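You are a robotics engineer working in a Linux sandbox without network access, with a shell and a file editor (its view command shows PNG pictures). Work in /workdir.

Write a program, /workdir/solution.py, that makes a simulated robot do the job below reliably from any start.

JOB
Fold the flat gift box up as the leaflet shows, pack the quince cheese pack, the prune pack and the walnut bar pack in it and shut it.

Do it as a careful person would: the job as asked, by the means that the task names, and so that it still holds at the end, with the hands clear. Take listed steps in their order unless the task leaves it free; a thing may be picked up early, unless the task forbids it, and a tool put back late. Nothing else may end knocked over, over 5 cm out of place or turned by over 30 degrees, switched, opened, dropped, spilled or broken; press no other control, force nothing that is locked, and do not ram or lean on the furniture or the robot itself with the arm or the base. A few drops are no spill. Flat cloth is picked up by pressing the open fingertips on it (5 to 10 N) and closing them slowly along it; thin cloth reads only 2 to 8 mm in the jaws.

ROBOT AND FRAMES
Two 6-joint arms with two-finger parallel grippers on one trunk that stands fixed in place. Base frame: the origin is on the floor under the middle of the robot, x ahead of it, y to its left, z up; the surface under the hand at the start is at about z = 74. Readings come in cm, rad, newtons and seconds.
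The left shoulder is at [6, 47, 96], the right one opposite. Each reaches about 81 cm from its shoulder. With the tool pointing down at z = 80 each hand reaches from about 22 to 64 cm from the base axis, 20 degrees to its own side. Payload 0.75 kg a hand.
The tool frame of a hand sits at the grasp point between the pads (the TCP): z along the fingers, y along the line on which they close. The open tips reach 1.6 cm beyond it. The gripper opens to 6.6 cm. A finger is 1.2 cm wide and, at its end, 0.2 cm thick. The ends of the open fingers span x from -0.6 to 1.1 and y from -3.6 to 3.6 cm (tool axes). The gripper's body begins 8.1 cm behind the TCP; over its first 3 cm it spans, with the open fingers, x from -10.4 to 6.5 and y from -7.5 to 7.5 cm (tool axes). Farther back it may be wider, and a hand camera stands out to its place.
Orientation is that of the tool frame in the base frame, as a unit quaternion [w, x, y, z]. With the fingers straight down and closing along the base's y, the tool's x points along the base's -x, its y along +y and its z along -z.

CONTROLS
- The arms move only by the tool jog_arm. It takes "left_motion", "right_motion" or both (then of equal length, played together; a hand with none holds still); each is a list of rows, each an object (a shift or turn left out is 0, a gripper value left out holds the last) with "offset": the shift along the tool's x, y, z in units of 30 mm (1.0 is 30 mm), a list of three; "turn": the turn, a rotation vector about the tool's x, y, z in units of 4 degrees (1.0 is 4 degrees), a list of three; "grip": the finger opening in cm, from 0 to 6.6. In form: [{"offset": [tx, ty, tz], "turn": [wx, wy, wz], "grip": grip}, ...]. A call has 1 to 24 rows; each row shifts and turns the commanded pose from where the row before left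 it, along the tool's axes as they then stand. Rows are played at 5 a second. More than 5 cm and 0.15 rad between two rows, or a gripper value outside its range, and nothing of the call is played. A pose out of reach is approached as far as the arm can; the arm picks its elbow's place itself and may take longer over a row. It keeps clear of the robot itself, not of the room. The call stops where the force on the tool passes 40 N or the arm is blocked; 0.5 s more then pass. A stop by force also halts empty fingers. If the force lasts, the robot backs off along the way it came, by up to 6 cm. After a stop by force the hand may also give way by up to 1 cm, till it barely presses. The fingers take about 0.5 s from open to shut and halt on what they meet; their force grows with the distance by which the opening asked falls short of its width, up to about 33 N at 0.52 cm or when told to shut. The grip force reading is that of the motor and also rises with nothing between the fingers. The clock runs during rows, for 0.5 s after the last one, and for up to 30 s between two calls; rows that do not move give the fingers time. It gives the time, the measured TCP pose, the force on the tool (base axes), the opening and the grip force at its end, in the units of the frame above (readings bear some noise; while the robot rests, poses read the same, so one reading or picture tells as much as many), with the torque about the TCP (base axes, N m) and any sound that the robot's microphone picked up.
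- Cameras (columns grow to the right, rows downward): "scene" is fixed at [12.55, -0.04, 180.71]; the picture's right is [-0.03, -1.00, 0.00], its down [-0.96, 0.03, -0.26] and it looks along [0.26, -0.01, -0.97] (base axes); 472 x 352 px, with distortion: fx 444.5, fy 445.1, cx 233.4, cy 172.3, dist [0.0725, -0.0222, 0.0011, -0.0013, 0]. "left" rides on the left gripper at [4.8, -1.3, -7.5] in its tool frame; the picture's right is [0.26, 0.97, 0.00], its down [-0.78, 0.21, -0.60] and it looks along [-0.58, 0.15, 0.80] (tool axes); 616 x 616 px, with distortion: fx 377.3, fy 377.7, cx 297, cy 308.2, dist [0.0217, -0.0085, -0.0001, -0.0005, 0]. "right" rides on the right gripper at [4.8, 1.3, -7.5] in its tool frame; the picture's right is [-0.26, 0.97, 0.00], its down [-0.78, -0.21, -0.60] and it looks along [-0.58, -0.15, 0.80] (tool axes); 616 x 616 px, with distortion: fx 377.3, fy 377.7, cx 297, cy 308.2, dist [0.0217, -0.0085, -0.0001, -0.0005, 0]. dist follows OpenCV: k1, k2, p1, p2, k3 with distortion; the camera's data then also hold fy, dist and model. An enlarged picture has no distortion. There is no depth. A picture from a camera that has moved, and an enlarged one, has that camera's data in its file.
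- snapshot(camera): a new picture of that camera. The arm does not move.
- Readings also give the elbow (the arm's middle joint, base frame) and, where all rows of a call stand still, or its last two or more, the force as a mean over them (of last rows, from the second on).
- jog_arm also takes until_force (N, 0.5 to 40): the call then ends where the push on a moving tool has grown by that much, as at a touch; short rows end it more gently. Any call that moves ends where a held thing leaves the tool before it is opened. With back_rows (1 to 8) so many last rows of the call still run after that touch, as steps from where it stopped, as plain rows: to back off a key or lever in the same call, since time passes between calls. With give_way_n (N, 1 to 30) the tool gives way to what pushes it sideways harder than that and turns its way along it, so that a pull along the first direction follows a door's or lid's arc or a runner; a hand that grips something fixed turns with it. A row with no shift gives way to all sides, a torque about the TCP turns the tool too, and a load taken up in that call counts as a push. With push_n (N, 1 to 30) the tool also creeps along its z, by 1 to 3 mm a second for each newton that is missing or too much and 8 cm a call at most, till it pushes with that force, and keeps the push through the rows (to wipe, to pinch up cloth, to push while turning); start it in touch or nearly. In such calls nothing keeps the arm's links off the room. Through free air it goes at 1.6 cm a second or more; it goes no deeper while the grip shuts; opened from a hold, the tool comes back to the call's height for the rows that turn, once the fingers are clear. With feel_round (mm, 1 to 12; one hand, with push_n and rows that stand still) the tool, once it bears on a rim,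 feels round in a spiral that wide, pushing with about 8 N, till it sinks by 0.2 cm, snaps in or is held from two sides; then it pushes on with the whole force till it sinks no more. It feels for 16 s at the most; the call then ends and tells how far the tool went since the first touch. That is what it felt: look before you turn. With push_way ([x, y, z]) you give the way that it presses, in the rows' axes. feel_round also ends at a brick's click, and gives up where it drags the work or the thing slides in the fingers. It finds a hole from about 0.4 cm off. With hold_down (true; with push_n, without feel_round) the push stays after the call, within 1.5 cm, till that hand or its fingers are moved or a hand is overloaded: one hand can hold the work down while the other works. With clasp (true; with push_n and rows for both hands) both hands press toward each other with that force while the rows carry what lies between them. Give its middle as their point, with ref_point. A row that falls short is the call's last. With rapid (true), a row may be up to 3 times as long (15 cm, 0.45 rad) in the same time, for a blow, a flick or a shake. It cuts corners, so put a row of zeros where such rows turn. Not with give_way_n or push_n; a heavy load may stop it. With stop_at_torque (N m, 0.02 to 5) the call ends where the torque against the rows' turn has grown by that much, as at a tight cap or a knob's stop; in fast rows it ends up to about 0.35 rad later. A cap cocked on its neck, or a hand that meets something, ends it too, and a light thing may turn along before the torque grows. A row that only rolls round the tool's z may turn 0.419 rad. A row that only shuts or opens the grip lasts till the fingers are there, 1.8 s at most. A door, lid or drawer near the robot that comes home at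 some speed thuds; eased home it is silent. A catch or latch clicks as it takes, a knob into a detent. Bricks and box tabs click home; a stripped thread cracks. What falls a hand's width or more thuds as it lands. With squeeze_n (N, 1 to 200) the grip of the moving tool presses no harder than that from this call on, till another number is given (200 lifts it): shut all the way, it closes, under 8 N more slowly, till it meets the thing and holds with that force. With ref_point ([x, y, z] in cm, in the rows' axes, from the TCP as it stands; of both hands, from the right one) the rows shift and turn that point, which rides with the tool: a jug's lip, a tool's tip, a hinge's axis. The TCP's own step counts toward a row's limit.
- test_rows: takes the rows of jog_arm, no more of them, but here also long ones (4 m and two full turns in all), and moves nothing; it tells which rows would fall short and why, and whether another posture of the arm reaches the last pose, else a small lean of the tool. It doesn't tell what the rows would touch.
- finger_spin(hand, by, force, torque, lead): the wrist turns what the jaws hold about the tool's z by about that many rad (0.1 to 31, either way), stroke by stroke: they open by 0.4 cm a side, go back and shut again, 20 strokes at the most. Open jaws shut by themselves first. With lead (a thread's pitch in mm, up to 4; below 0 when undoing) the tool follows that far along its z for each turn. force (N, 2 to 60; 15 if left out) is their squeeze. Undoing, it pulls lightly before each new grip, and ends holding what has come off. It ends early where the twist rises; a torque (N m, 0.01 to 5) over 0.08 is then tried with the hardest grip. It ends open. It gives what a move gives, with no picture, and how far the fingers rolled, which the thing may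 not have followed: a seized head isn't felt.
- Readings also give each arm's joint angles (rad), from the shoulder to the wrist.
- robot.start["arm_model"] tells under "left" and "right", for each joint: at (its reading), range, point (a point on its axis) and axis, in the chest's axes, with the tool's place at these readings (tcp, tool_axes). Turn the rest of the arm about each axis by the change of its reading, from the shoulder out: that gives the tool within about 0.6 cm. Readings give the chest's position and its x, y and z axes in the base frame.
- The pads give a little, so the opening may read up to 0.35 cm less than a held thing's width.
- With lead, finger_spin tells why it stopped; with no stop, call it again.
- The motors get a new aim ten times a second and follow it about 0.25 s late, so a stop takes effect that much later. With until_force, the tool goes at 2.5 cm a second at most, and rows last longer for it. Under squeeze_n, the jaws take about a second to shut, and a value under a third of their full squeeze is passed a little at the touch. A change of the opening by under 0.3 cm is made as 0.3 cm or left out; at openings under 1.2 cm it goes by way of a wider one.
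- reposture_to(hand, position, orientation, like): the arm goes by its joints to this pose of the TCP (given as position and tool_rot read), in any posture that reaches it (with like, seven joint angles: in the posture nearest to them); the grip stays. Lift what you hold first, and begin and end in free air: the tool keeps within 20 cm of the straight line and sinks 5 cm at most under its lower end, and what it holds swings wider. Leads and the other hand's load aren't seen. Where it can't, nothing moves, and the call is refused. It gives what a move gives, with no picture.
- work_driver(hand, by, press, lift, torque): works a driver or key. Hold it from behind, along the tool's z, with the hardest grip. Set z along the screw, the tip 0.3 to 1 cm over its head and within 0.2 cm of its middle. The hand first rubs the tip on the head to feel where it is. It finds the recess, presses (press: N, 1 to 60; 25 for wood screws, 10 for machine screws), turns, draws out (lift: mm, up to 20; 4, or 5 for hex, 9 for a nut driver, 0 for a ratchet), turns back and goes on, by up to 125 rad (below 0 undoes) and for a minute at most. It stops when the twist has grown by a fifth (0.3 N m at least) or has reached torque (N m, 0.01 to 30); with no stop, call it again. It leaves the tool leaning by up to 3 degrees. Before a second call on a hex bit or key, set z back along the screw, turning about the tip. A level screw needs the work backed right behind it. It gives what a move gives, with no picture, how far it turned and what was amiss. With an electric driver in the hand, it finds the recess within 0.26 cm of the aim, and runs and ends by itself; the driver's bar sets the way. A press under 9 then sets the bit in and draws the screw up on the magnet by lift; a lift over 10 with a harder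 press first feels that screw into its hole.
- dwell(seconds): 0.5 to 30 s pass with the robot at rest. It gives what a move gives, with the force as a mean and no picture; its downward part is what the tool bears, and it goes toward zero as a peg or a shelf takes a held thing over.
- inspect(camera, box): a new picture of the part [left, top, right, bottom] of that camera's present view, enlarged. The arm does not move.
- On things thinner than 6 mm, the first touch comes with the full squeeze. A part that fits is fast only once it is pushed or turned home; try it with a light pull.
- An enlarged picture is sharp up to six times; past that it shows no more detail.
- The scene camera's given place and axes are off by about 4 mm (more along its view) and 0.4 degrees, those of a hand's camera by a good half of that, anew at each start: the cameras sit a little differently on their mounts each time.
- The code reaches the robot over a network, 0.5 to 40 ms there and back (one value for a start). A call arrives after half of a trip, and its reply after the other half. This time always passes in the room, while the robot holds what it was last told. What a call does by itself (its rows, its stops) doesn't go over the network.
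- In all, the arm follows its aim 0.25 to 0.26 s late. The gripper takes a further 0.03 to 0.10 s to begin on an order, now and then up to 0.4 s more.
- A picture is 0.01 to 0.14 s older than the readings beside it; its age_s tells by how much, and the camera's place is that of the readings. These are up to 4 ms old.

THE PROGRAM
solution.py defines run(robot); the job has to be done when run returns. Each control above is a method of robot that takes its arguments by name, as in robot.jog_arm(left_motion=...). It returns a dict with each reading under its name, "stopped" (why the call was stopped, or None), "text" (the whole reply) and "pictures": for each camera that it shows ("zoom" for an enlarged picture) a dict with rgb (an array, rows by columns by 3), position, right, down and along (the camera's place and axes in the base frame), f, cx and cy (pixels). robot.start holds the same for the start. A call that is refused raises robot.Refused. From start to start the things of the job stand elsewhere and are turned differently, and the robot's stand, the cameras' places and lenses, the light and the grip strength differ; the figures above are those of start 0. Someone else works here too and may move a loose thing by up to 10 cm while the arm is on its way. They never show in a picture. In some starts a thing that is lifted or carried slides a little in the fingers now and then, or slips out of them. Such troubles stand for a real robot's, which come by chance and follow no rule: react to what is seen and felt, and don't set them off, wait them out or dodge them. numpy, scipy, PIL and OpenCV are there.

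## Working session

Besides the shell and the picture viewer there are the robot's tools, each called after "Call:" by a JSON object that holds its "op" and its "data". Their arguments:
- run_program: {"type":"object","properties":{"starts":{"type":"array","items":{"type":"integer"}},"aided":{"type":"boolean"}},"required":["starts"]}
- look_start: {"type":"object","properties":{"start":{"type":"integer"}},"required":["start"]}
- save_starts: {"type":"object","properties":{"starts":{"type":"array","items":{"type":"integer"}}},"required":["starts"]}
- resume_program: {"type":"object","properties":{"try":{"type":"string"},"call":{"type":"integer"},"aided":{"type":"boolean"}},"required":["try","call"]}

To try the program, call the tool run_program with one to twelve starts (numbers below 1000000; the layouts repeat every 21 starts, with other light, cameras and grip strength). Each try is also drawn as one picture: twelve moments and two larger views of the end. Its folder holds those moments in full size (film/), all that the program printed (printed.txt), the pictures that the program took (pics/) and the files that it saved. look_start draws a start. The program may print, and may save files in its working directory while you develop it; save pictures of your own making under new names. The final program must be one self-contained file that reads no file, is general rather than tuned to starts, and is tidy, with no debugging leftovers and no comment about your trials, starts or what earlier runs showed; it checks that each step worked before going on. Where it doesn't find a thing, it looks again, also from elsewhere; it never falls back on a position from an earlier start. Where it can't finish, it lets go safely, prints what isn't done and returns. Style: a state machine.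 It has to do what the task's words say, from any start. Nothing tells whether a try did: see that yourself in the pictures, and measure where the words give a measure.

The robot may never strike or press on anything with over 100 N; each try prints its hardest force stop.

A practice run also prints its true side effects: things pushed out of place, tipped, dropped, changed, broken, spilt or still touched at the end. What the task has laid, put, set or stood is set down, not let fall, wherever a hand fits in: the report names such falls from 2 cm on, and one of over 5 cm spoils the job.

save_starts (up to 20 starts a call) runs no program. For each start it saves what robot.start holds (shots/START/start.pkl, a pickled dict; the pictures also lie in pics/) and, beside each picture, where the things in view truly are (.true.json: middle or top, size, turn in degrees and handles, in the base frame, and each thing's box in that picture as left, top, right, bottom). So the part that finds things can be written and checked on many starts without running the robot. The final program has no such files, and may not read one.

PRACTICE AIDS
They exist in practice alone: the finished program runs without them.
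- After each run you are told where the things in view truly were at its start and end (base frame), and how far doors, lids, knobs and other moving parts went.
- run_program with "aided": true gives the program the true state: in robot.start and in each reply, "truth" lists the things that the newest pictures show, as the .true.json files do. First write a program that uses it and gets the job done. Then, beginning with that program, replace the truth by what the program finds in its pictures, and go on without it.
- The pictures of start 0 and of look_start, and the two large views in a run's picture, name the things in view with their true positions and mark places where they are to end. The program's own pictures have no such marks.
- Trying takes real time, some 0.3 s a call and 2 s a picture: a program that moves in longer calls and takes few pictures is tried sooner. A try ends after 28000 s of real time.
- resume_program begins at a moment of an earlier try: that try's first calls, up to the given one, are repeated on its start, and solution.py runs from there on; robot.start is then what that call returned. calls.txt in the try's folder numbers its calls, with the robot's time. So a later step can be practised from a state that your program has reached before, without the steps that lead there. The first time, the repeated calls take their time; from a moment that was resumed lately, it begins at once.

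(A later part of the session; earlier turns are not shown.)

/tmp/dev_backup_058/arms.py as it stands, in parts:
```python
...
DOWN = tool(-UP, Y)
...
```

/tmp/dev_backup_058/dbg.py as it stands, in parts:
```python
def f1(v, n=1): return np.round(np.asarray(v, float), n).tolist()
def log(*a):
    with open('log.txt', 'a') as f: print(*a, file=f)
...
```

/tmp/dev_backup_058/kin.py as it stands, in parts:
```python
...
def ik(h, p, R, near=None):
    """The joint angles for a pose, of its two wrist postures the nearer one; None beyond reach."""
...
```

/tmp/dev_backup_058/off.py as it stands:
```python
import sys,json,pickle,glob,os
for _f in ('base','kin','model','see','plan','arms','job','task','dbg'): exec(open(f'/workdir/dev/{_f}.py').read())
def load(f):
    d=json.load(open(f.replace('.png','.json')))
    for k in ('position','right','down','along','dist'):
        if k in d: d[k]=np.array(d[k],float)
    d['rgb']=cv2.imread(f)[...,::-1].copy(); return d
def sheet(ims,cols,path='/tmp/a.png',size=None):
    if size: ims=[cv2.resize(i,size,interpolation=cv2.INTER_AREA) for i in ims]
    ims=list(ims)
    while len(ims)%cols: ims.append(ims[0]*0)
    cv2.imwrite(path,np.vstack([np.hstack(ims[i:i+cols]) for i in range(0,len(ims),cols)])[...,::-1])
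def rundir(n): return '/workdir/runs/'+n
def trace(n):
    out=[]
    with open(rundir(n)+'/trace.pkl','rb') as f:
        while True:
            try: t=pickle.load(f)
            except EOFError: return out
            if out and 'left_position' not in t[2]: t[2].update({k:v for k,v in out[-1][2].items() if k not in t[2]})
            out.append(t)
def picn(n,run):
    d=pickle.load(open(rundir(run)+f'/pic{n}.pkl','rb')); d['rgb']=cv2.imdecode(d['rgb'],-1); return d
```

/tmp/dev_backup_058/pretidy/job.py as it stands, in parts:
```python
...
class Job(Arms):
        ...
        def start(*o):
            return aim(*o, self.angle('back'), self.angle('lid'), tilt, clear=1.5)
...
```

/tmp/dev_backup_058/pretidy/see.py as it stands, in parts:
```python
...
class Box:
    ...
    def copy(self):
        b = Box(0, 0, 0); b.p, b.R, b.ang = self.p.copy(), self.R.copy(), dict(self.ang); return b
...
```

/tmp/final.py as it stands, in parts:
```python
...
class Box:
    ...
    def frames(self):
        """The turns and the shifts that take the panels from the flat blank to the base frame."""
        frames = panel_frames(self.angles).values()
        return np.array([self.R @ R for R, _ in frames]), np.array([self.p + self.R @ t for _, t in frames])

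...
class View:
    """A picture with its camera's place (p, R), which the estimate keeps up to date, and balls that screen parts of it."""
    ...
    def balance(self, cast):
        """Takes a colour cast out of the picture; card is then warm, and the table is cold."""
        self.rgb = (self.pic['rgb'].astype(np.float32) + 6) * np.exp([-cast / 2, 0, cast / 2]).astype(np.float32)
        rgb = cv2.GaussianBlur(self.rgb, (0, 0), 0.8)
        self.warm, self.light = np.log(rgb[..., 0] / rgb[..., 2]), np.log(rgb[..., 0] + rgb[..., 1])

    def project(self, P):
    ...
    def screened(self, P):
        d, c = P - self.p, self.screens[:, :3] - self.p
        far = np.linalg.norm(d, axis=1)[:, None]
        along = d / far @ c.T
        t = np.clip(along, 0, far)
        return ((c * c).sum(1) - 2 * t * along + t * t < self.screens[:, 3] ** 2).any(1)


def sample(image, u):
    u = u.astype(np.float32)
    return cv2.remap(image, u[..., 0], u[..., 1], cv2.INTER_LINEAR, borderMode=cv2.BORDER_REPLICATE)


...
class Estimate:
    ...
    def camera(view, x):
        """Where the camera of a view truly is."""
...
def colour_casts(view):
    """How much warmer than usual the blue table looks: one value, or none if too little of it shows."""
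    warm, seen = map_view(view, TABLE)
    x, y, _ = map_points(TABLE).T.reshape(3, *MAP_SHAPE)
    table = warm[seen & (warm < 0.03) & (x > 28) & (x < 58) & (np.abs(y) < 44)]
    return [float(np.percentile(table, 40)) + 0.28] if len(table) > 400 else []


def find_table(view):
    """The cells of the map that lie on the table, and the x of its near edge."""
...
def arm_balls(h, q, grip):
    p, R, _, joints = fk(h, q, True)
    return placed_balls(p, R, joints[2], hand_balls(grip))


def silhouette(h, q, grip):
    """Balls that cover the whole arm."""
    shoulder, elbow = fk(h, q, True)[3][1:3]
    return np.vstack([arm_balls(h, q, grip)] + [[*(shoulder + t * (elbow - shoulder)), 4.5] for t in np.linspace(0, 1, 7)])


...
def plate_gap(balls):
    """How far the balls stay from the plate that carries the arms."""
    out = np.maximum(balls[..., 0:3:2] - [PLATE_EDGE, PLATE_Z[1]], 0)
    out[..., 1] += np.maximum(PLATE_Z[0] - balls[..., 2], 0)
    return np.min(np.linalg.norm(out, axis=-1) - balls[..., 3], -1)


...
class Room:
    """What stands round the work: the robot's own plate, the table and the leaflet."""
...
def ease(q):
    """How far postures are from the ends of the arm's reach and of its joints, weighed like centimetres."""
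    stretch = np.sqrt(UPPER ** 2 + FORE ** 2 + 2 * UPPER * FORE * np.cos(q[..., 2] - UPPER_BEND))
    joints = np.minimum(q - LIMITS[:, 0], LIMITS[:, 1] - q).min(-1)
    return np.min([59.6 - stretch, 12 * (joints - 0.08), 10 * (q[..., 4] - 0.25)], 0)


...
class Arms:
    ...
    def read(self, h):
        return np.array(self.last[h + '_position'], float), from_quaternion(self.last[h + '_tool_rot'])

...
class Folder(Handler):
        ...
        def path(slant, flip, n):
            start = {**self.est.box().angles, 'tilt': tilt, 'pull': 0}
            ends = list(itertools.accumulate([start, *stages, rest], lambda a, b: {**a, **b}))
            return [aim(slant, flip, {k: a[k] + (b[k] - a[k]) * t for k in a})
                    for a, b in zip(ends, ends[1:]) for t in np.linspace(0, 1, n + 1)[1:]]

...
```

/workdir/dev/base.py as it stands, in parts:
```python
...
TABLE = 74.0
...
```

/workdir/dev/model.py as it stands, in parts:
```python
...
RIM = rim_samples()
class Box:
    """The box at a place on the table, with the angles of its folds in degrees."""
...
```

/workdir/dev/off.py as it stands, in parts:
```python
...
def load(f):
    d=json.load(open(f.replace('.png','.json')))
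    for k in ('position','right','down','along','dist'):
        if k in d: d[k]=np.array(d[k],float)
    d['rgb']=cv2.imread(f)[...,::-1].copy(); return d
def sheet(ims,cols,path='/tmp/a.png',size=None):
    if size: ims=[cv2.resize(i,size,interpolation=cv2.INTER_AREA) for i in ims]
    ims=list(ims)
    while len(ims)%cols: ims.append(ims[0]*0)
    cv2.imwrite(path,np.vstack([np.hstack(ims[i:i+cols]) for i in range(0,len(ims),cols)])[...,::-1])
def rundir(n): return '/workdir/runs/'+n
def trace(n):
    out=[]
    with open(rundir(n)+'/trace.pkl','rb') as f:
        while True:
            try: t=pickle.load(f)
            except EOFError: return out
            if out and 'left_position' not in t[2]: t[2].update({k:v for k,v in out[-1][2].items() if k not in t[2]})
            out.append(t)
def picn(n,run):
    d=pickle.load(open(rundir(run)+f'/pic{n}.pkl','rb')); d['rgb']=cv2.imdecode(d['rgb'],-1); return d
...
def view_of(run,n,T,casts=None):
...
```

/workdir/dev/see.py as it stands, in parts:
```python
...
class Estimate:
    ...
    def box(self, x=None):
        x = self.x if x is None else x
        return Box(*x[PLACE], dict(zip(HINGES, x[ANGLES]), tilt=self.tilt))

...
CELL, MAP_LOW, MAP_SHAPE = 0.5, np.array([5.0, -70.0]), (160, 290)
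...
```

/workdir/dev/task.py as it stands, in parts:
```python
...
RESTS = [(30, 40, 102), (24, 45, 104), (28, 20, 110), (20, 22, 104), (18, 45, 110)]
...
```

```bash
cd /workdir/dev; cat > /tmp/t1.py <<'E'
exec(open('/workdir/dev/off.py').read())
run='063_start79'; T=trace(run)
ims=[]
import glob
first=sorted(int(f.split('pic')[-1][:-4]) for f in glob.glob(rundir(run)+'/pic*.pkl'))[0]
for n in (first,91,100,102):
    p=picn(n,run); ims.append(cv2.resize(p['rgb'],(616,460)) if p['rgb'].shape[0]!=616 else p['rgb'][:460])
sheet(ims,2)
E
python3 /tmp/t1.py
```

```text
(no output)
```

View /tmp/a.png

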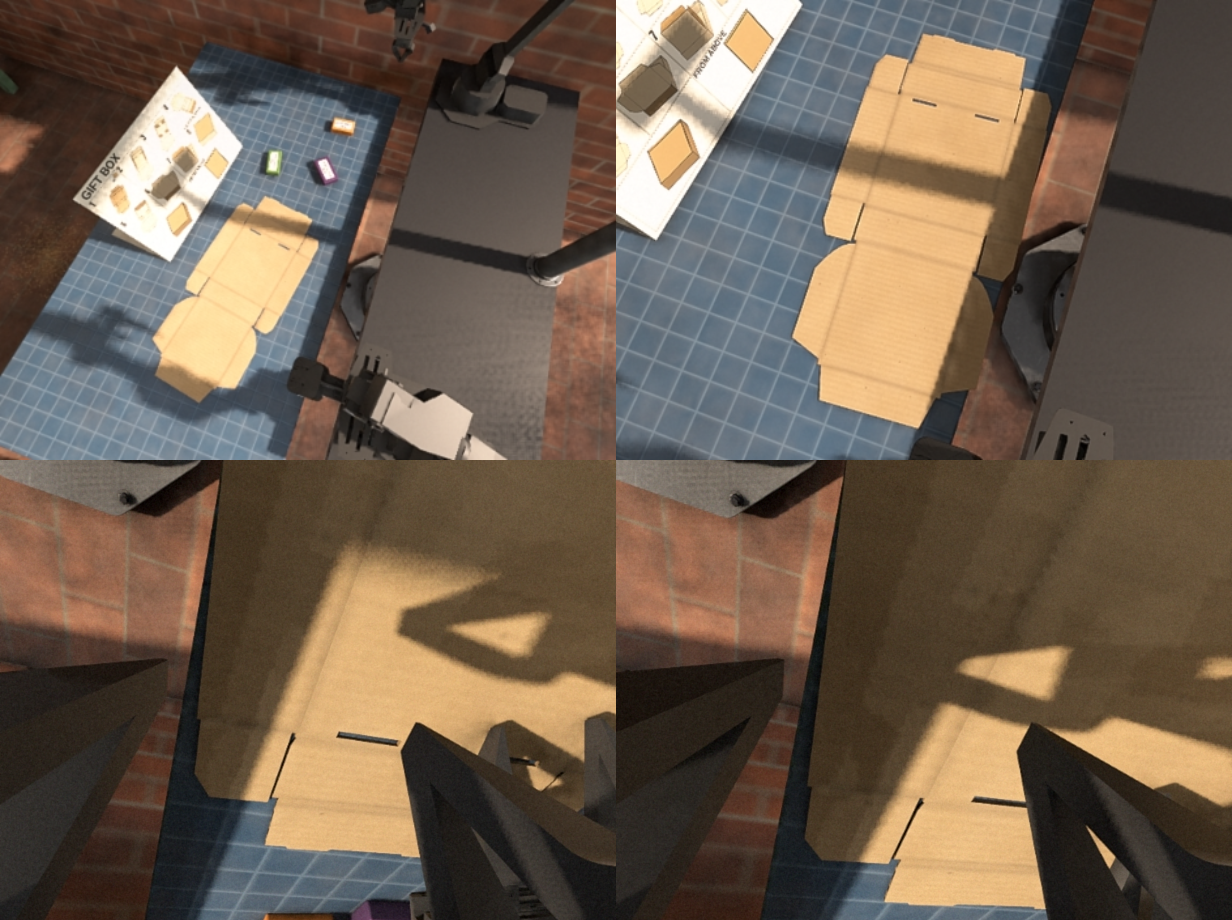

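```bash
cd /workdir/dev; cat > /tmp/firsts.py <<'E'
exec(open('/workdir/dev/off.py').read())
import glob,re
def firsts():
    out={}
    for d in sorted(glob.glob('/workdir/runs/*')):
        s=int(d.split('start')[-1].split('_')[0]) if re.search(r'start\d+',d) else None
        f=sorted(glob.glob(d+'/pics/*_scene.png'),key=lambda f:int(f.split('/')[-1].split('_')[0]))
        if s is not None and f and int(d.split('/')[-1][:3])>=45: out[s]=(d,f)
    return out
E
cat > /tmp/t2.py <<'E'
exec(open('/tmp/firsts.py').read())
F=firsts()
print(sorted(F))
d,f=F[79]; print([x.split('/')[-1] for x in f[:6]]); print(open(d+'/calls.txt').read()[:600])
E
python3 /tmp/t2.py; ls ../shots | tr '\n' ' '; grep -h room ../runs/05[5-9]*/log.txt ../runs/06*/log.txt | awk '{print $NF}' | tr '\n' ' '
```

```text
[0, 1, 2, 3, 4, 5, 6, 7, 8, 9, 10, 11, 12, 13, 14, 15, 16, 17, 18, 19, 20, 21, 23, 24, 27, 30, 33, 34, 35, 36, 37, 38, 40, 41, 42, 43, 44, 45, 46, 47, 48, 49, 50, 51, 52, 53, 54, 55, 56, 57, 58, 59, 60, 61, 62, 63, 64, 65, 66, 67, 68, 69, 70, 71, 72, 73, 74, 75, 76, 77, 78, 79, 80, 81, 82, 83, 84, 85]
['000_scene.png', '003_scene.png', '031_scene.png', '035_scene.png', '037_scene.png']
1 2.0 s reposture_to
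2 3.7 s reposture_to
3 3.7 s snapshot
4 4.4 s inspect
5 9.6 s jog_arm
6 9.7 s snapshot
7 13.2 s jog_arm
8 13.3 s snapshot
9 18.8 s jog_arm
10 22.9 s jog_arm
11 23.0 s snapshot
12 28.6 s jog_arm
13 29.7 s jog_arm
14 34.2 s jog_arm
15 34.3 s snapshot
16 39.5 s jog_arm
17 39.5 s snapshot
18 45.1 s jog_arm
19 45.9 s jog_arm
20 45.9 s snapshot
21 51.5 s jog_arm
22 54.8 s jog_arm
23 54.9 s inspect
24 55.1 s snapshot
25 55.2 s inspect
26 55.4 s inspect
27 55.4 s inspect
28 55.5 s snapshot
29 55.6 s inspect
30 55.6 s snapshot
31 55.8 s inspect
32 60.0 s jog_arm
33 60.0 s snapshot

0 1 10 11 12 13 14 15 16 17 18 19 2 20 3 4 5 6 7 8 9 21.5 21.0 20.5 22.5 26.0 19.0 18.5 19.0 19.5 26.5 19.5 19.5 22.0 22.5 20.5 18.0 20.5 19.5 26.5 20.0 19.5 19.0 22.0 21.0 22.0 22.5 20.5 20.5 19.5 19.5 22.0 21.0 22.0 19.5 21.0 21.0 18.5 19.0 20.5 18.0 24.0 26.5 22.0 22.0 27.5 
```

```bash
cd /workdir/dev; cat > /tmp/t2.py <<'E'
exec(open('/tmp/firsts.py').read())
F=firsts(); ims=[]
for s in sorted(F):
    d,f=F[s]
    f=[x for x in f if not x.endswith('000_scene.png')][0]
    v=View(load(f),'scene'); v.balance(np.median(colour_casts(v) or [0]))
    top,edge=find_table(v)
    xs=np.arange(12,36,0.1); ys=np.arange(-44,44,0.5)
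    P=np.stack(np.broadcast_arrays(xs[:,None],ys[None],TABLE),-1)
    u=v.project(P.reshape(-1,3)).reshape(len(xs),len(ys),2)
    rgb=sample(v.pic['rgb'],u)
    im=cv2.resize(rgb,(200,120)); im=np.clip(im.astype(float)**0.8*3.2,0,255).astype(np.uint8)
    r=int((edge-12)*5); im[r,::6]=(255,255,0); im=im[::-1].copy()
    cv2.putText(im,f'{s} {edge}',(2,12),0,.45,(255,255,255),1); ims.append(im)
sheet(ims,8)
E
python3 /tmp/t2.py
```

```text
(no output)
```

View /tmp/a.png

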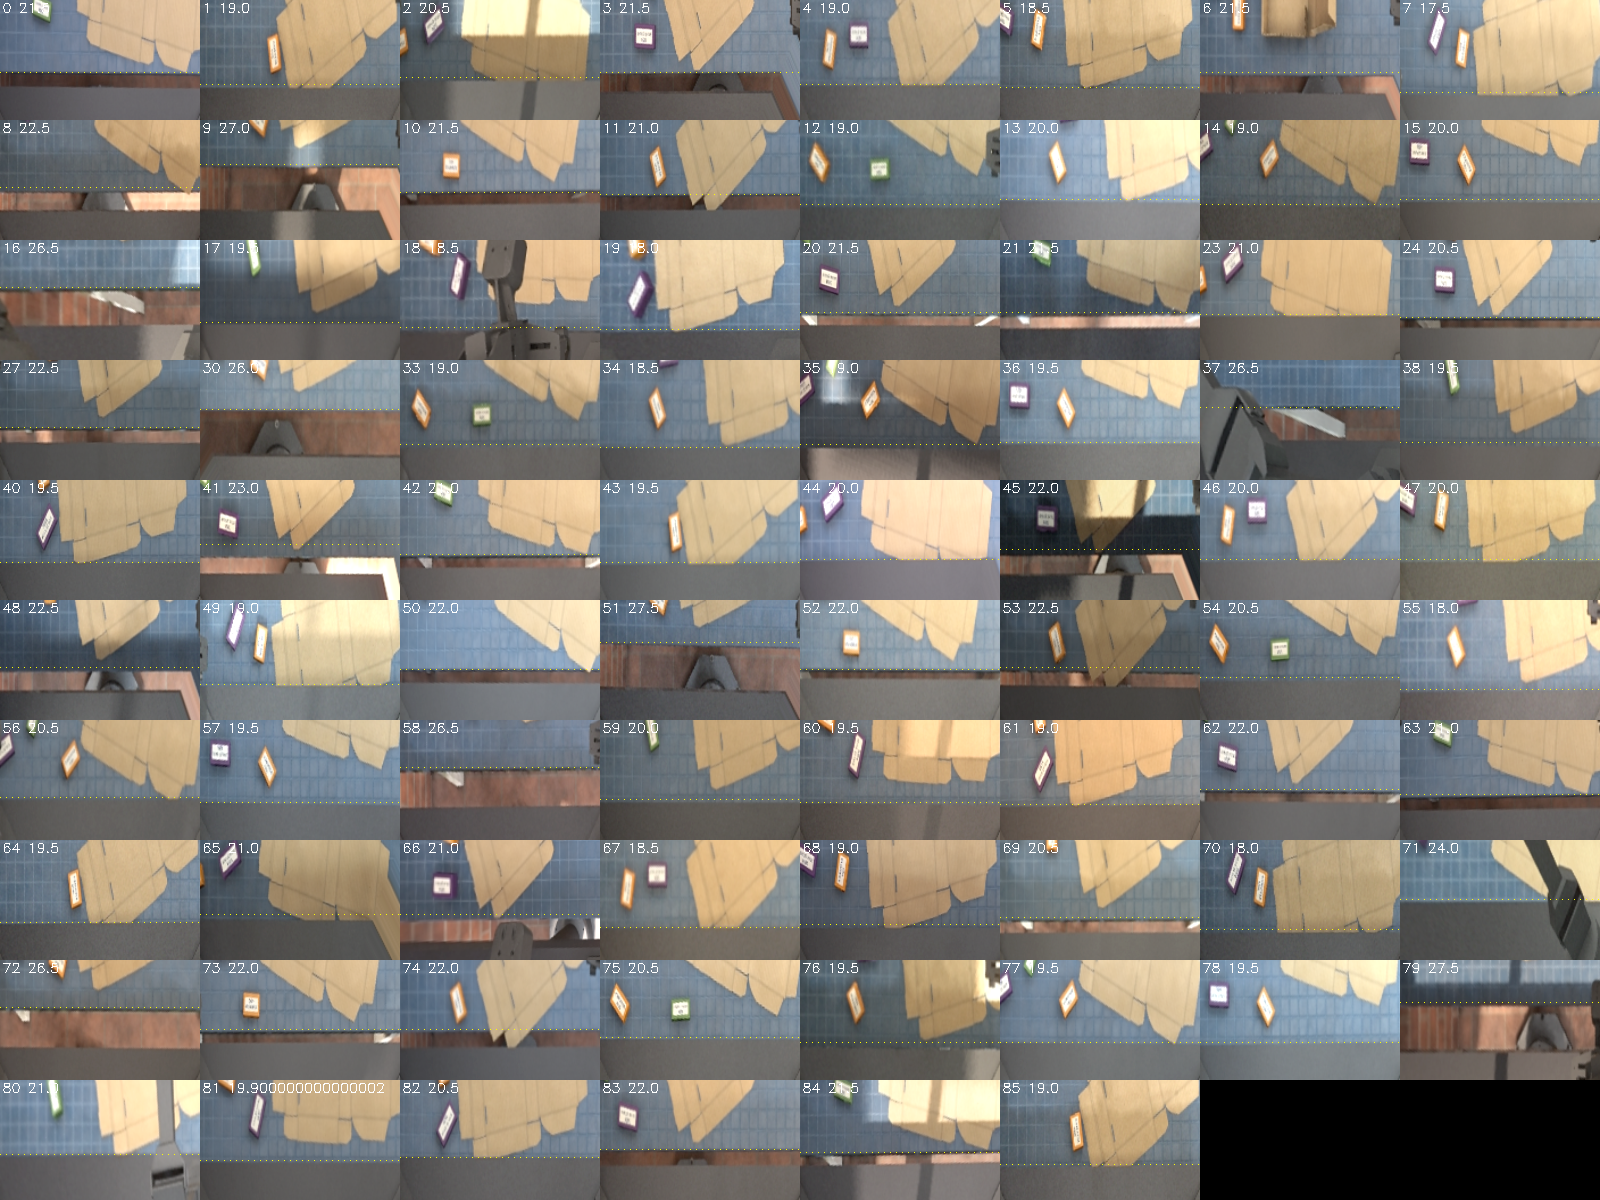

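```bash
cd /workdir/dev; cat > /tmp/t3.py <<'E'
exec(open('/tmp/firsts.py').read())
import matplotlib; matplotlib.use('Agg'); import matplotlib.pyplot as plt
E
python3 /tmp/t3.py 2>&1 | tail -1
cat > /tmp/t3.py <<'E'
exec(open('/tmp/firsts.py').read())
runs=[d for d in sorted(glob.glob('/workdir/runs/0[4-6]*')) if re.search(r'start(\d+)$',d) and int(d.split('start')[-1])%21 in (9,16) and os.path.exists(d+'/trace.pkl') and os.path.exists(d+'/pic3.pkl')]
for d in runs:
    run=d.split('/')[-1]; T=trace(run)
    L=open(d+'/log.txt').read(); m=re.search(r'== clear n=(\d+)',L)
    if not m: continue
    n=int(m[1]); x=T[n+1][5]
    dd=re.findall(r'look s\S* \S+ \S+ d=\[(.*?)\]',L[:m.start()])[-1]
    v,E=view_of(run,3,T); v.balance(np.median(colour_casts(v) or [0]))
    e0=find_table(v)[1]
    v.p,v.R=E.camera(v,x); e1=find_table(v)[1]
    xs=e1+np.arange(-3,1.6,0.25); ys=np.arange(-40,40,0.5)
    P=np.stack(np.broadcast_arrays(xs[:,None],ys[None],TABLE),-1)
    u=v.project(P.reshape(-1,3)).reshape(len(xs),len(ys),2)
    w=np.percentile(sample(v.warm,u),25,axis=1); li=np.percentile(sample(v.light,u),50,axis=1)
    print(run,f1(v.p,0),'d',dd,e0,e1,'\n   ',' '.join('%3d'%(100*a) for a in w),'\n   ',' '.join('%3d'%(100*a) for a in li))
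E
python3 /tmp/t3.py
```

```text
ModuleNotFoundError: No module named 'matplotlib'
044_start16 [10.0, 81.0, 145.0] d -0.7,-0.1,-0.3 26.5 26.0 
     38  37  35  36  36  36  36  33  20  10  -5 -14 -20 -23 -25 -25 -26 -27 -27 
    530 531 531 531 531 529 530 523 510 494 490 500 512 516 517 517 517 517 517
044_start9 [23.0, 15.0, 178.0] d -0.3,-0.0,-0.3 27.0 26.5 
     48  49  49  49  49  49  48  46  40  26   6 -10 -19 -23 -25 -26 -26 -26 -26 
    496 496 496 496 496 495 495 496 495 491 491 494 503 508 510 510 511 510 510
045_start16 [10.0, 81.0, 145.0] d -0.7,-0.1,-0.3 26.5 26.0 
     38  37  36  36  36  36  36  30  19   8  -6 -16 -20 -23 -25 -26 -26 -27 -28 
    530 532 531 532 531 529 529 522 508 493 491 502 513 516 517 517 517 517 517
045_start9 [23.0, 15.0, 178.0] d -0.4,-0.0,-0.4 27.0 26.5 
     49  49  49  48  49  49  47  44  35  18  -2 -15 -21 -24 -26 -26 -26 -26 -26 
    496 496 496 495 496 495 496 496 492 492 490 500 505 509 510 510 511 510 511
046_start16 [10.0, 81.0, 145.0] d -0.7,-0.1,-0.3 26.5 26.0 
     38  37  36  36  35  36  36  29  18   7  -7 -16 -21 -23 -25 -26 -26 -27 -28 
    530 532 532 532 531 529 529 520 508 492 492 502 513 516 517 517 517 517 517
046_start9 [23.0, 15.0, 178.0] d -0.2,-0.1,-0.3 27.0 26.5 
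     47  49  49  49  49  49  48  47  43  32  14  -5 -16 -22 -24 -25 -26 -26 -26 
    496 496 496 496 495 496 494 495 496 492 492 492 501 506 509 510 510 511 510
049_start16 [10.0, 81.0, 145.0] d -0.7,-0.1,-0.3 26.5 26.0 
     38  38  35  36  36  36  36  33  20  11  -4 -14 -20 -23 -25 -26 -26 -27 -27 
    530 531 531 532 531 529 530 524 510 494 490 500 512 516 517 517 517 517 517
049_start9 [23.0, 15.0, 178.0] d -0.4,-0.1,-0.3 27.0 26.5 
     48  49  49  48  49  49  47  45  37  22   2 -13 -20 -24 -25 -26 -26 -26 -26 
    496 496 496 495 496 495 495 495 494 491 490 498 504 508 510 510 511 510 510
053_start16 [10.0, 81.0, 145.0] d -0.7,-0.1,-0.3 26.5 26.0 
     38  38  35  37  36  36  36  32  20  10  -5 -15 -20 -23 -25 -26 -26 -27 -27 
    530 531 531 532 531 529 530 523 509 493 491 501 512 516 517 517 517 517 517
053_start9 [23.0, 15.0, 178.0] d -0.4,-0.1,-0.4 27.0 26.5 
     48  49  49  48  49  49  47  45  36  20   0 -13 -21 -24 -25 -26 -26 -26 -26 
    496 496 496 495 496 495 495 496 494 491 490 498 504 509 510 510 511 510 510
055_start30 [26.0, -25.0, 175.0] d -0.4,-0.6,-0.2 26.0 26.5 
     37  37  37  40  44  46  45  40  26   7 -11 -21 -26 -27 -28 -28 -28 -28 -28 
    507 509 508 505 502 501 500 498 497 502 520 536 545 547 547 548 549 549 549
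055_start37 [3.0, 104.0, 173.0] d -0.5,-0.2,-0.2 26.5 26.0 
     16  16  16  16  16  16  16  15  12   4  -8 -17 -20 -22 -24 -25 -25 -26 -26 
    512 511 510 510 509 506 505 503 500 496 488 492 505 512 512 511 511 511 511
059_start58 [6.0, 33.0, 213.0] d 50.1,20.8,-9.3 26.5 26.0 
     45  45  44  42  39  35  31  29  23  12   0 -12 -18 -21 -23 -24 -24 -24 -24 
    530 532 532 533 533 534 533 528 519 504 488 488 499 508 511 512 512 512 512
061_start72 [8.0, -9.0, 210.0] d 45.7,7.9,-13.9 26.5 26.0 
     43  43  43  43  43  42  39  33  26  18   7  -5 -14 -18 -19 -20 -20 -21 -21 
    539 538 539 540 540 540 541 540 535 519 498 490 495 503 510 512 512 512 513
063_start79 [27.0, 46.0, 178.0] d -0.5,-0.3,-0.2 27.5 27.0 
     38  38  38  38  38  38  34  25  12  -1 -12 -20 -25 -28 -29 -30 -31 -31 -32 
    516 516 516 516 514 510 501 488 472 465 464 460 458 459 459 461 462 463 464
```

```bash
cd /workdir/dev; ./prs 044 045 046 049 053 055 059 061 | awk '{print $1,$2,$8}' | sort | uniq -c | sort -k2,2 -k4,4n; ./prs 053 055 059 061 | grep -E "near \S+ (t9|16|30|37|58|72) " | cut -c1-170
```

```text
      1 far SLIP -0.5
      1 far STOP -0.5
      2 far SLIP -0.4
      4 far ok -0.4
      1 far SLIP -0.3
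     19 far ok -0.3
      2 far SLIP -0.2
      2 far STOP -0.2
     30 far ok -0.2
      4 far SLIP -0.1
      4 far STOP -0.1
     21 far ok -0.1
      1 far STOP -0.0
      2 far ok 0.0
      5 far ok -0.0
      2 far STOP 0.1
      9 far ok 0.1
      1 near ok -0.8
      1 near ok -0.7
      3 near ok -0.4
      1 near STOP -0.3
      9 near ok -0.3
      1 near STOP -0.2
      5 near SLIP -0.2
     22 near ok -0.2
      1 near STOP -0.1
      5 near SLIP -0.1
     19 near ok -0.1
      2 near STOP -0.0
      5 near SLIP -0.0
      5 near SLIP 0.0
      8 near ok 0.0
      9 near ok -0.0
      1 near STOP 0.1
      3 near SLIP 0.1
     13 near ok 0.1
      1 near SLIP 0.2
      1 near ok 0.2
near ok 16 (-6,10,1) at -0.7,0.1,0.1 dn -0.3 12 in 0.2,0.2,0.0 F-16,8,8 r -0.2,0.0,0.1 F0,-2,20 up -0.9,0.1,-1.0 -> None [0.0,0.0,-0.3]
near ok t9 (-3,10,1) at -0.3,-0.0,-0.2 dn -0.1 16 in 0.2,-0.1,0.0 F-23,15,17 r -0.3,-0.0,0.2 F9,1,19 up 1.9,1.3,-0.1 -> None [-0.2,0.1,0.4]
near SLIP 30 (-3,10,1) at -0.5,-0.6,-0.1 dn 0.0 17 in 0.3,-0.0,-0.0 F-24,18,11 r -0.1,-0.0,0.2 F1,-5,23 up 1.9,1.2,0.0 -> None [0.1,0.2,0.3]
near ok 30 (-3,10,1) at -0.5,-0.6,0.2 dn -0.0 19 in 0.7,-0.1,0.1 F-19,10,6 r 0.0,-0.1,0.1 F2,-6,23 up 0.8,0.5,-0.3 -> None [0.1,0.2,0.2]
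near ok 37 (-6,10,1) at -0.5,-0.1,-0.1 dn -0.2 12 in 0.1,0.1,0.0 F-17,5,10 r -0.3,0.0,0.1 F-2,-4,26 up -1.1,-0.0,-0.9 -> None [-0.1,0.0,-0.1]
near SLIP 58 (-6,10,1) at 44.2,5.6,-1.5 dn -0.2 13 in 0.4,0.1,0.1 F-22,17,4 r 0.1,-0.3,-0.1 F-3,-7,25 up 2.8,1.2,0.5 -> 12 [0.5,-0.2,0.0]
near SLIP 58 (-6,10,1) at 44.7,5.4,-1.5 dn -0.2 11 in 0.5,0.1,0.2 F-21,12,3 r -0.1,-0.3,-0.1 F4,-1,23 up 1.6,0.9,-0.0 -> 36 [0.6,-0.1,-0.5]
near STOP 72 (-3,10,1) at 45.8,8.0,-13.9 dn -0.3 14 in 0.0,0.0,-0.0 F-25,17,12 r -0.4,0.1,0.2 F4,-1,27 up None -> 3 [0.7,-0.2,-0.4]
near ok 72 (-3,10,1) at 46.4,7.8,-14.3 dn -0.2 11 in 0.2,-0.0,-0.0 F-23,16,12 r -0.2,-0.2,0.1 F0,-4,28 up 0.6,0.1,-0.3 -> 28 [0.8,-0.3,-0.9]
```

```bash
cd /workdir/dev; cat > /tmp/t4.py <<'E'
exec(open('/tmp/firsts.py').read())
F=firsts()
cams={s:View(load(F[s][1][0]),'scene') for s in F}
odd=[s for s,v in cams.items() if abs(v.p[1])>40 or v.p[0]<-20]
print({s:f1(cams[s].p,0) for s in odd})
room=Room()
rests=[]
for r in itertools.product(range(14,56,4),range(-4,66,4),range(86,122,4)):
    q=ik('left',np.array(r,float),DOWN)
    if q is None or ease(q)<0.5: continue
    b=arm_balls('left',q,6.6)
    if plate_gap(b)<2: continue
    rests.append((r,silhouette('left',q,6.6)))
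print(len(rests))
boxes={'flat':Box(37,4,0,{}),'lid':Box(37,-3,0,dict(far=90,near=90,far_fe=90,near_fe=90,far_be=90,near_be=90,front=90,top=90,inner=90,back=25,far_wing=60,near_wing=60,flap=60))}
def rim(box):
    (k,points,_,nb),(Rs,ts)=RIM,box.frames()
    return (np.einsum('nij,nj->ni',Rs[k,:,:2],points)+ts[k])[nb<0][::3]
for s in odd:
    v=cams[s]; out=[]
    for r,sil in rests:
        v.screens=sil; out.append([v.screened(rim(b)).mean() for b in boxes.values()])
    out=np.array(out); o=np.argsort(out.sum(1))
    print(s,f1(v.p,0),'n0',(out.sum(1)<0.02).sum(),[(rests[i][0],f1(out[i],2)) for i in o[:5]])
    cur=[]
    for r in RESTS:
        v.screens=silhouette('left',ik('left',np.array(r,float),DOWN),6.6); cur.append(f1([v.screened(rim(b)).mean() for b in boxes.values()],2))
    print('    now',cur)
E
python3 /tmp/t4.py
```

```text
{16: [10.0, 82.0, 147.0], 18: [23.0, 71.0, 150.0], 19: [10.0, 104.0, 157.0], 37: [3.0, 105.0, 174.0], 66: [35.0, 69.0, 149.0], 71: [-37.0, 90.0, 158.0], 79: [27.0, 46.0, 179.0], 80: [-43.0, 84.0, 223.0]}
1344
16 [10.0, 82.0, 147.0] n0 309 [((14, 24, 106), [0.0, 0.0]), ((14, 24, 110), [0.0, 0.0]), ((14, 24, 114), [0.0, 0.0]), ((14, 24, 118), [0.0, 0.0]), ((14, 28, 102), [0.0, 0.0])]
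    now [[0.32, 0.35], [0.3, 0.68], [0.0, 0.0], [0.02, 0.04], [0.27, 0.51]]
18 [23.0, 71.0, 150.0] n0 307 [((14, 28, 110), [0.0, 0.0]), ((14, 28, 114), [0.0, 0.0]), ((14, 28, 118), [0.0, 0.0]), ((14, 20, 118), [0.0, 0.0]), ((14, 64, 110), [0.0, 0.0])]
    now [[0.49, 0.88], [0.51, 0.58], [0.01, 0.01], [0.0, 0.0], [0.12, 0.17]]
19 [10.0, 104.0, 157.0] n0 400 [((34, 8, 110), [0.0, 0.0]), ((42, 44, 102), [0.0, 0.0]), ((30, 32, 118), [0.0, 0.0]), ((30, 32, 114), [0.0, 0.0]), ((30, 20, 106), [0.0, 0.0])]
    now [[0.2, 0.41], [0.32, 0.5], [0.0, 0.0], [0.0, 0.0], [0.2, 0.22]]
37 [3.0, 105.0, 174.0] n0 177 [((14, 16, 114), [0.0, 0.0]), ((14, 16, 118), [0.0, 0.0]), ((14, 16, 106), [0.0, 0.0]), ((34, 28, 114), [0.0, 0.0]), ((34, 40, 118), [0.0, 0.0])]
    now [[0.37, 0.66], [0.42, 0.83], [0.0, 0.0], [0.07, 0.12], [0.4, 0.65]]
66 [35.0, 69.0, 149.0] n0 472 [((26, 28, 106), [0.0, 0.0]), ((26, 16, 106), [0.0, 0.0]), ((26, 16, 102), [0.0, 0.0]), ((26, 12, 114), [0.0, 0.0]), ((26, 12, 110), [0.0, 0.0])]
    now [[0.38, 0.5], [0.12, 0.12], [0.0, 0.0], [0.0, 0.0], [0.0, 0.0]]
71 [-37.0, 90.0, 158.0] n0 0 [((54, 64, 86), [0.16, 0.02]), ((54, 64, 106), [0.17, 0.02]), ((54, 64, 90), [0.17, 0.02]), ((54, 64, 102), [0.18, 0.02]), ((54, 64, 94), [0.18, 0.02])]
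    now [[0.38, 0.43], [0.55, 0.77], [0.3, 0.28], [0.3, 0.3], [0.63, 0.64]]
79 [27.0, 46.0, 179.0] n0 529 [((30, 64, 102), [0.0, 0.0]), ((30, 60, 98), [0.0, 0.0]), ((30, 60, 102), [0.0, 0.0]), ((30, 60, 106), [0.0, 0.0]), ((30, 60, 110), [0.0, 0.0])]
    now [[0.14, 0.02], [0.02, 0.0], [0.32, 0.43], [0.03, 0.1], [0.0, 0.0]]
80 [-43.0, 84.0, 223.0] n0 0 [((14, 44, 94), [0.07, 0.0]), ((54, 64, 106), [0.09, 0.0]), ((14, 44, 98), [0.09, 0.0]), ((54, 64, 90), [0.09, 0.0]), ((54, 64, 86), [0.09, 0.0])]
    now [[0.19, 0.14], [0.18, 0.08], [0.24, 0.21], [0.26, 0.3], [0.24, 0.14]]
```

```bash
cd /workdir/dev; cat > /tmp/t5.py <<'E'
exec(open('/tmp/t4.py').read().split('for s in odd:')[0])
ims=[]
for s in (71,80,19,37):
    v=cams[s]; im=v.pic['rgb'].copy(); ims.append(cv2.resize(im,(700,520)))
sheet(ims,2)
C=[(30,40,102),(18,45,110),(28,20,110),(20,22,104),(14,44,94),(15,44,96),(16,46,96),(46,52,96),(50,56,96),(54,56,96),(54,50,96),(54,60,96),(50,40,100),(54,30,104)]
print('rest',*C)
print('ease',[round(float(ease(ik('left',np.array(r,float),DOWN))),1) for r in C])
print('plate',[round(float(plate_gap(arm_balls('left',ik('left',np.array(r,float),DOWN),6.6))),1) for r in C])
for s in odd:
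    v=cams[s]; cur=[]
    for r in C:
        v.screens=silhouette('left',ik('left',np.array(r,float),DOWN),6.6); cur.append('/'.join('%d'%(100*v.screened(rim(b)).mean()) for b in boxes.values()))
    print(s,cur)
ext=[]
for s,v in cams.items():
    v.screens=np.zeros((0,4)); v.balance(np.median(colour_casts(v) or [0])); top,_=find_table(v)
    j=np.flatnonzero(top[int((50-5)/CELL)]); ext.append((s,MAP_LOW[1]+CELL*j.min(),MAP_LOW[1]+CELL*j.max()))
print(ext[:21]); print([e for e in ext if e[0] in odd])
E
python3 /tmp/t5.py
```

```text
{16: [10.0, 82.0, 147.0], 18: [23.0, 71.0, 150.0], 19: [10.0, 104.0, 157.0], 37: [3.0, 105.0, 174.0], 66: [35.0, 69.0, 149.0], 71: [-37.0, 90.0, 158.0], 79: [27.0, 46.0, 179.0], 80: [-43.0, 84.0, 223.0]}
1344
rest (30, 40, 102) (18, 45, 110) (28, 20, 110) (20, 22, 104) (14, 44, 94) (15, 44, 96) (16, 46, 96) (46, 52, 96) (50, 56, 96) (54, 56, 96) (54, 50, 96) (54, 60, 96) (50, 40, 100) (54, 30, 104)
ease [8.3, 3.2, 5.1, 7.6, 4.3, 5.2, 5.3, 10.0, 9.1, 6.8, 7.5, 6.0, 7.7, 1.5]
plate [17.6, 20.5, 23.1, 14.7, 4.5, 6.5, 6.5, 26.8, 30.1, 29.2, 29.6, 28.6, 31.4, 27.4]
16 ['31/34', '27/50', '0/0', '1/4', '21/6', '24/30', '38/32', '49/57', '61/78', '45/65', '49/68', '49/52', '32/56', '45/60']
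18 ['49/88', '12/17', '0/0', '0/0', '4/0', '6/0', '4/0', '37/44', '39/25', '36/25', '39/47', '29/9', '49/72', '52/71']
19 ['19/40', '20/21', '0/0', '0/0', '8/13', '9/17', '19/21', '25/37', '42/56', '49/70', '42/64', '49/72', '18/20', '30/42']
37 ['36/66', '39/64', '0/0', '6/12', '18/4', '19/9', '25/18', '51/73', '38/54', '34/47', '37/55', '31/40', '47/67', '33/50']
66 ['37/50', '0/0', '0/0', '0/0', '0/0', '0/0', '0/0', '36/17', '26/6', '24/4', '33/24', '19/0', '50/72', '39/50']
71 ['37/42', '62/63', '29/27', '30/29', '42/50', '51/52', '70/54', '24/22', '22/16', '20/11', '22/16', '18/8', '23/22', '22/22']
79 ['14/1', '0/0', '32/42', '3/9', '0/0', '0/0', '0/0', '0/0', '0/0', '0/0', '0/0', '0/0', '13/0', '13/7']
80 ['19/14', '23/14', '24/21', '26/30', '7/0', '8/0', '13/0', '16/0', '16/0', '14/0', '16/0', '13/0', '13/6', '13/9']
[(1, np.float64(-49.5), np.float64(54.0)), (12, np.float64(-53.5), np.float64(64.5)), (13, np.float64(-49.0), np.float64(74.5)), (16, np.float64(-51.0), np.float64(67.5)), (18, np.float64(-50.5), np.float64(57.5)), (19, np.float64(-59.0), np.float64(56.0)), (20, np.float64(-58.5), np.float64(53.5)), (3, np.float64(-48.0), np.float64(59.5)), (4, np.float64(-49.0), np.float64(74.5)), (5, np.float64(-60.5), np.float64(48.5)), (7, np.float64(-54.0), np.float64(69.0)), (9, np.float64(-48.5), np.float64(64.0)), (10, np.float64(-59.5), np.float64(70.0)), (11, np.float64(-49.0), np.float64(64.5)), (6, np.float64(-53.5), np.float64(68.0)), (8, np.float64(-49.0), np.float64(62.0)), (0, np.float64(-49.5), np.float64(56.5)), (14, np.float64(-59.5), np.float64(72.5)), (15, np.float64(-49.0), np.float64(74.5)), (17, np.float64(-50.0), np.float64(74.5)), (2, np.float64(-59.0), np.float64(68.0))]
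[(16, np.float64(-51.0), np.float64(67.5)), (18, np.float64(-50.5), np.float64(57.5)), (19, np.float64(-59.0), np.float64(56.0)), (37, np.float64(-48.5), np.float64(71.0)), (66, np.float64(-52.5), np.float64(48.5)), (71, np.float64(-49.5), np.float64(67.0)), (79, np.float64(-48.5), np.float64(69.5)), (80, np.float64(-47.5), np.float64(74.5))]
```

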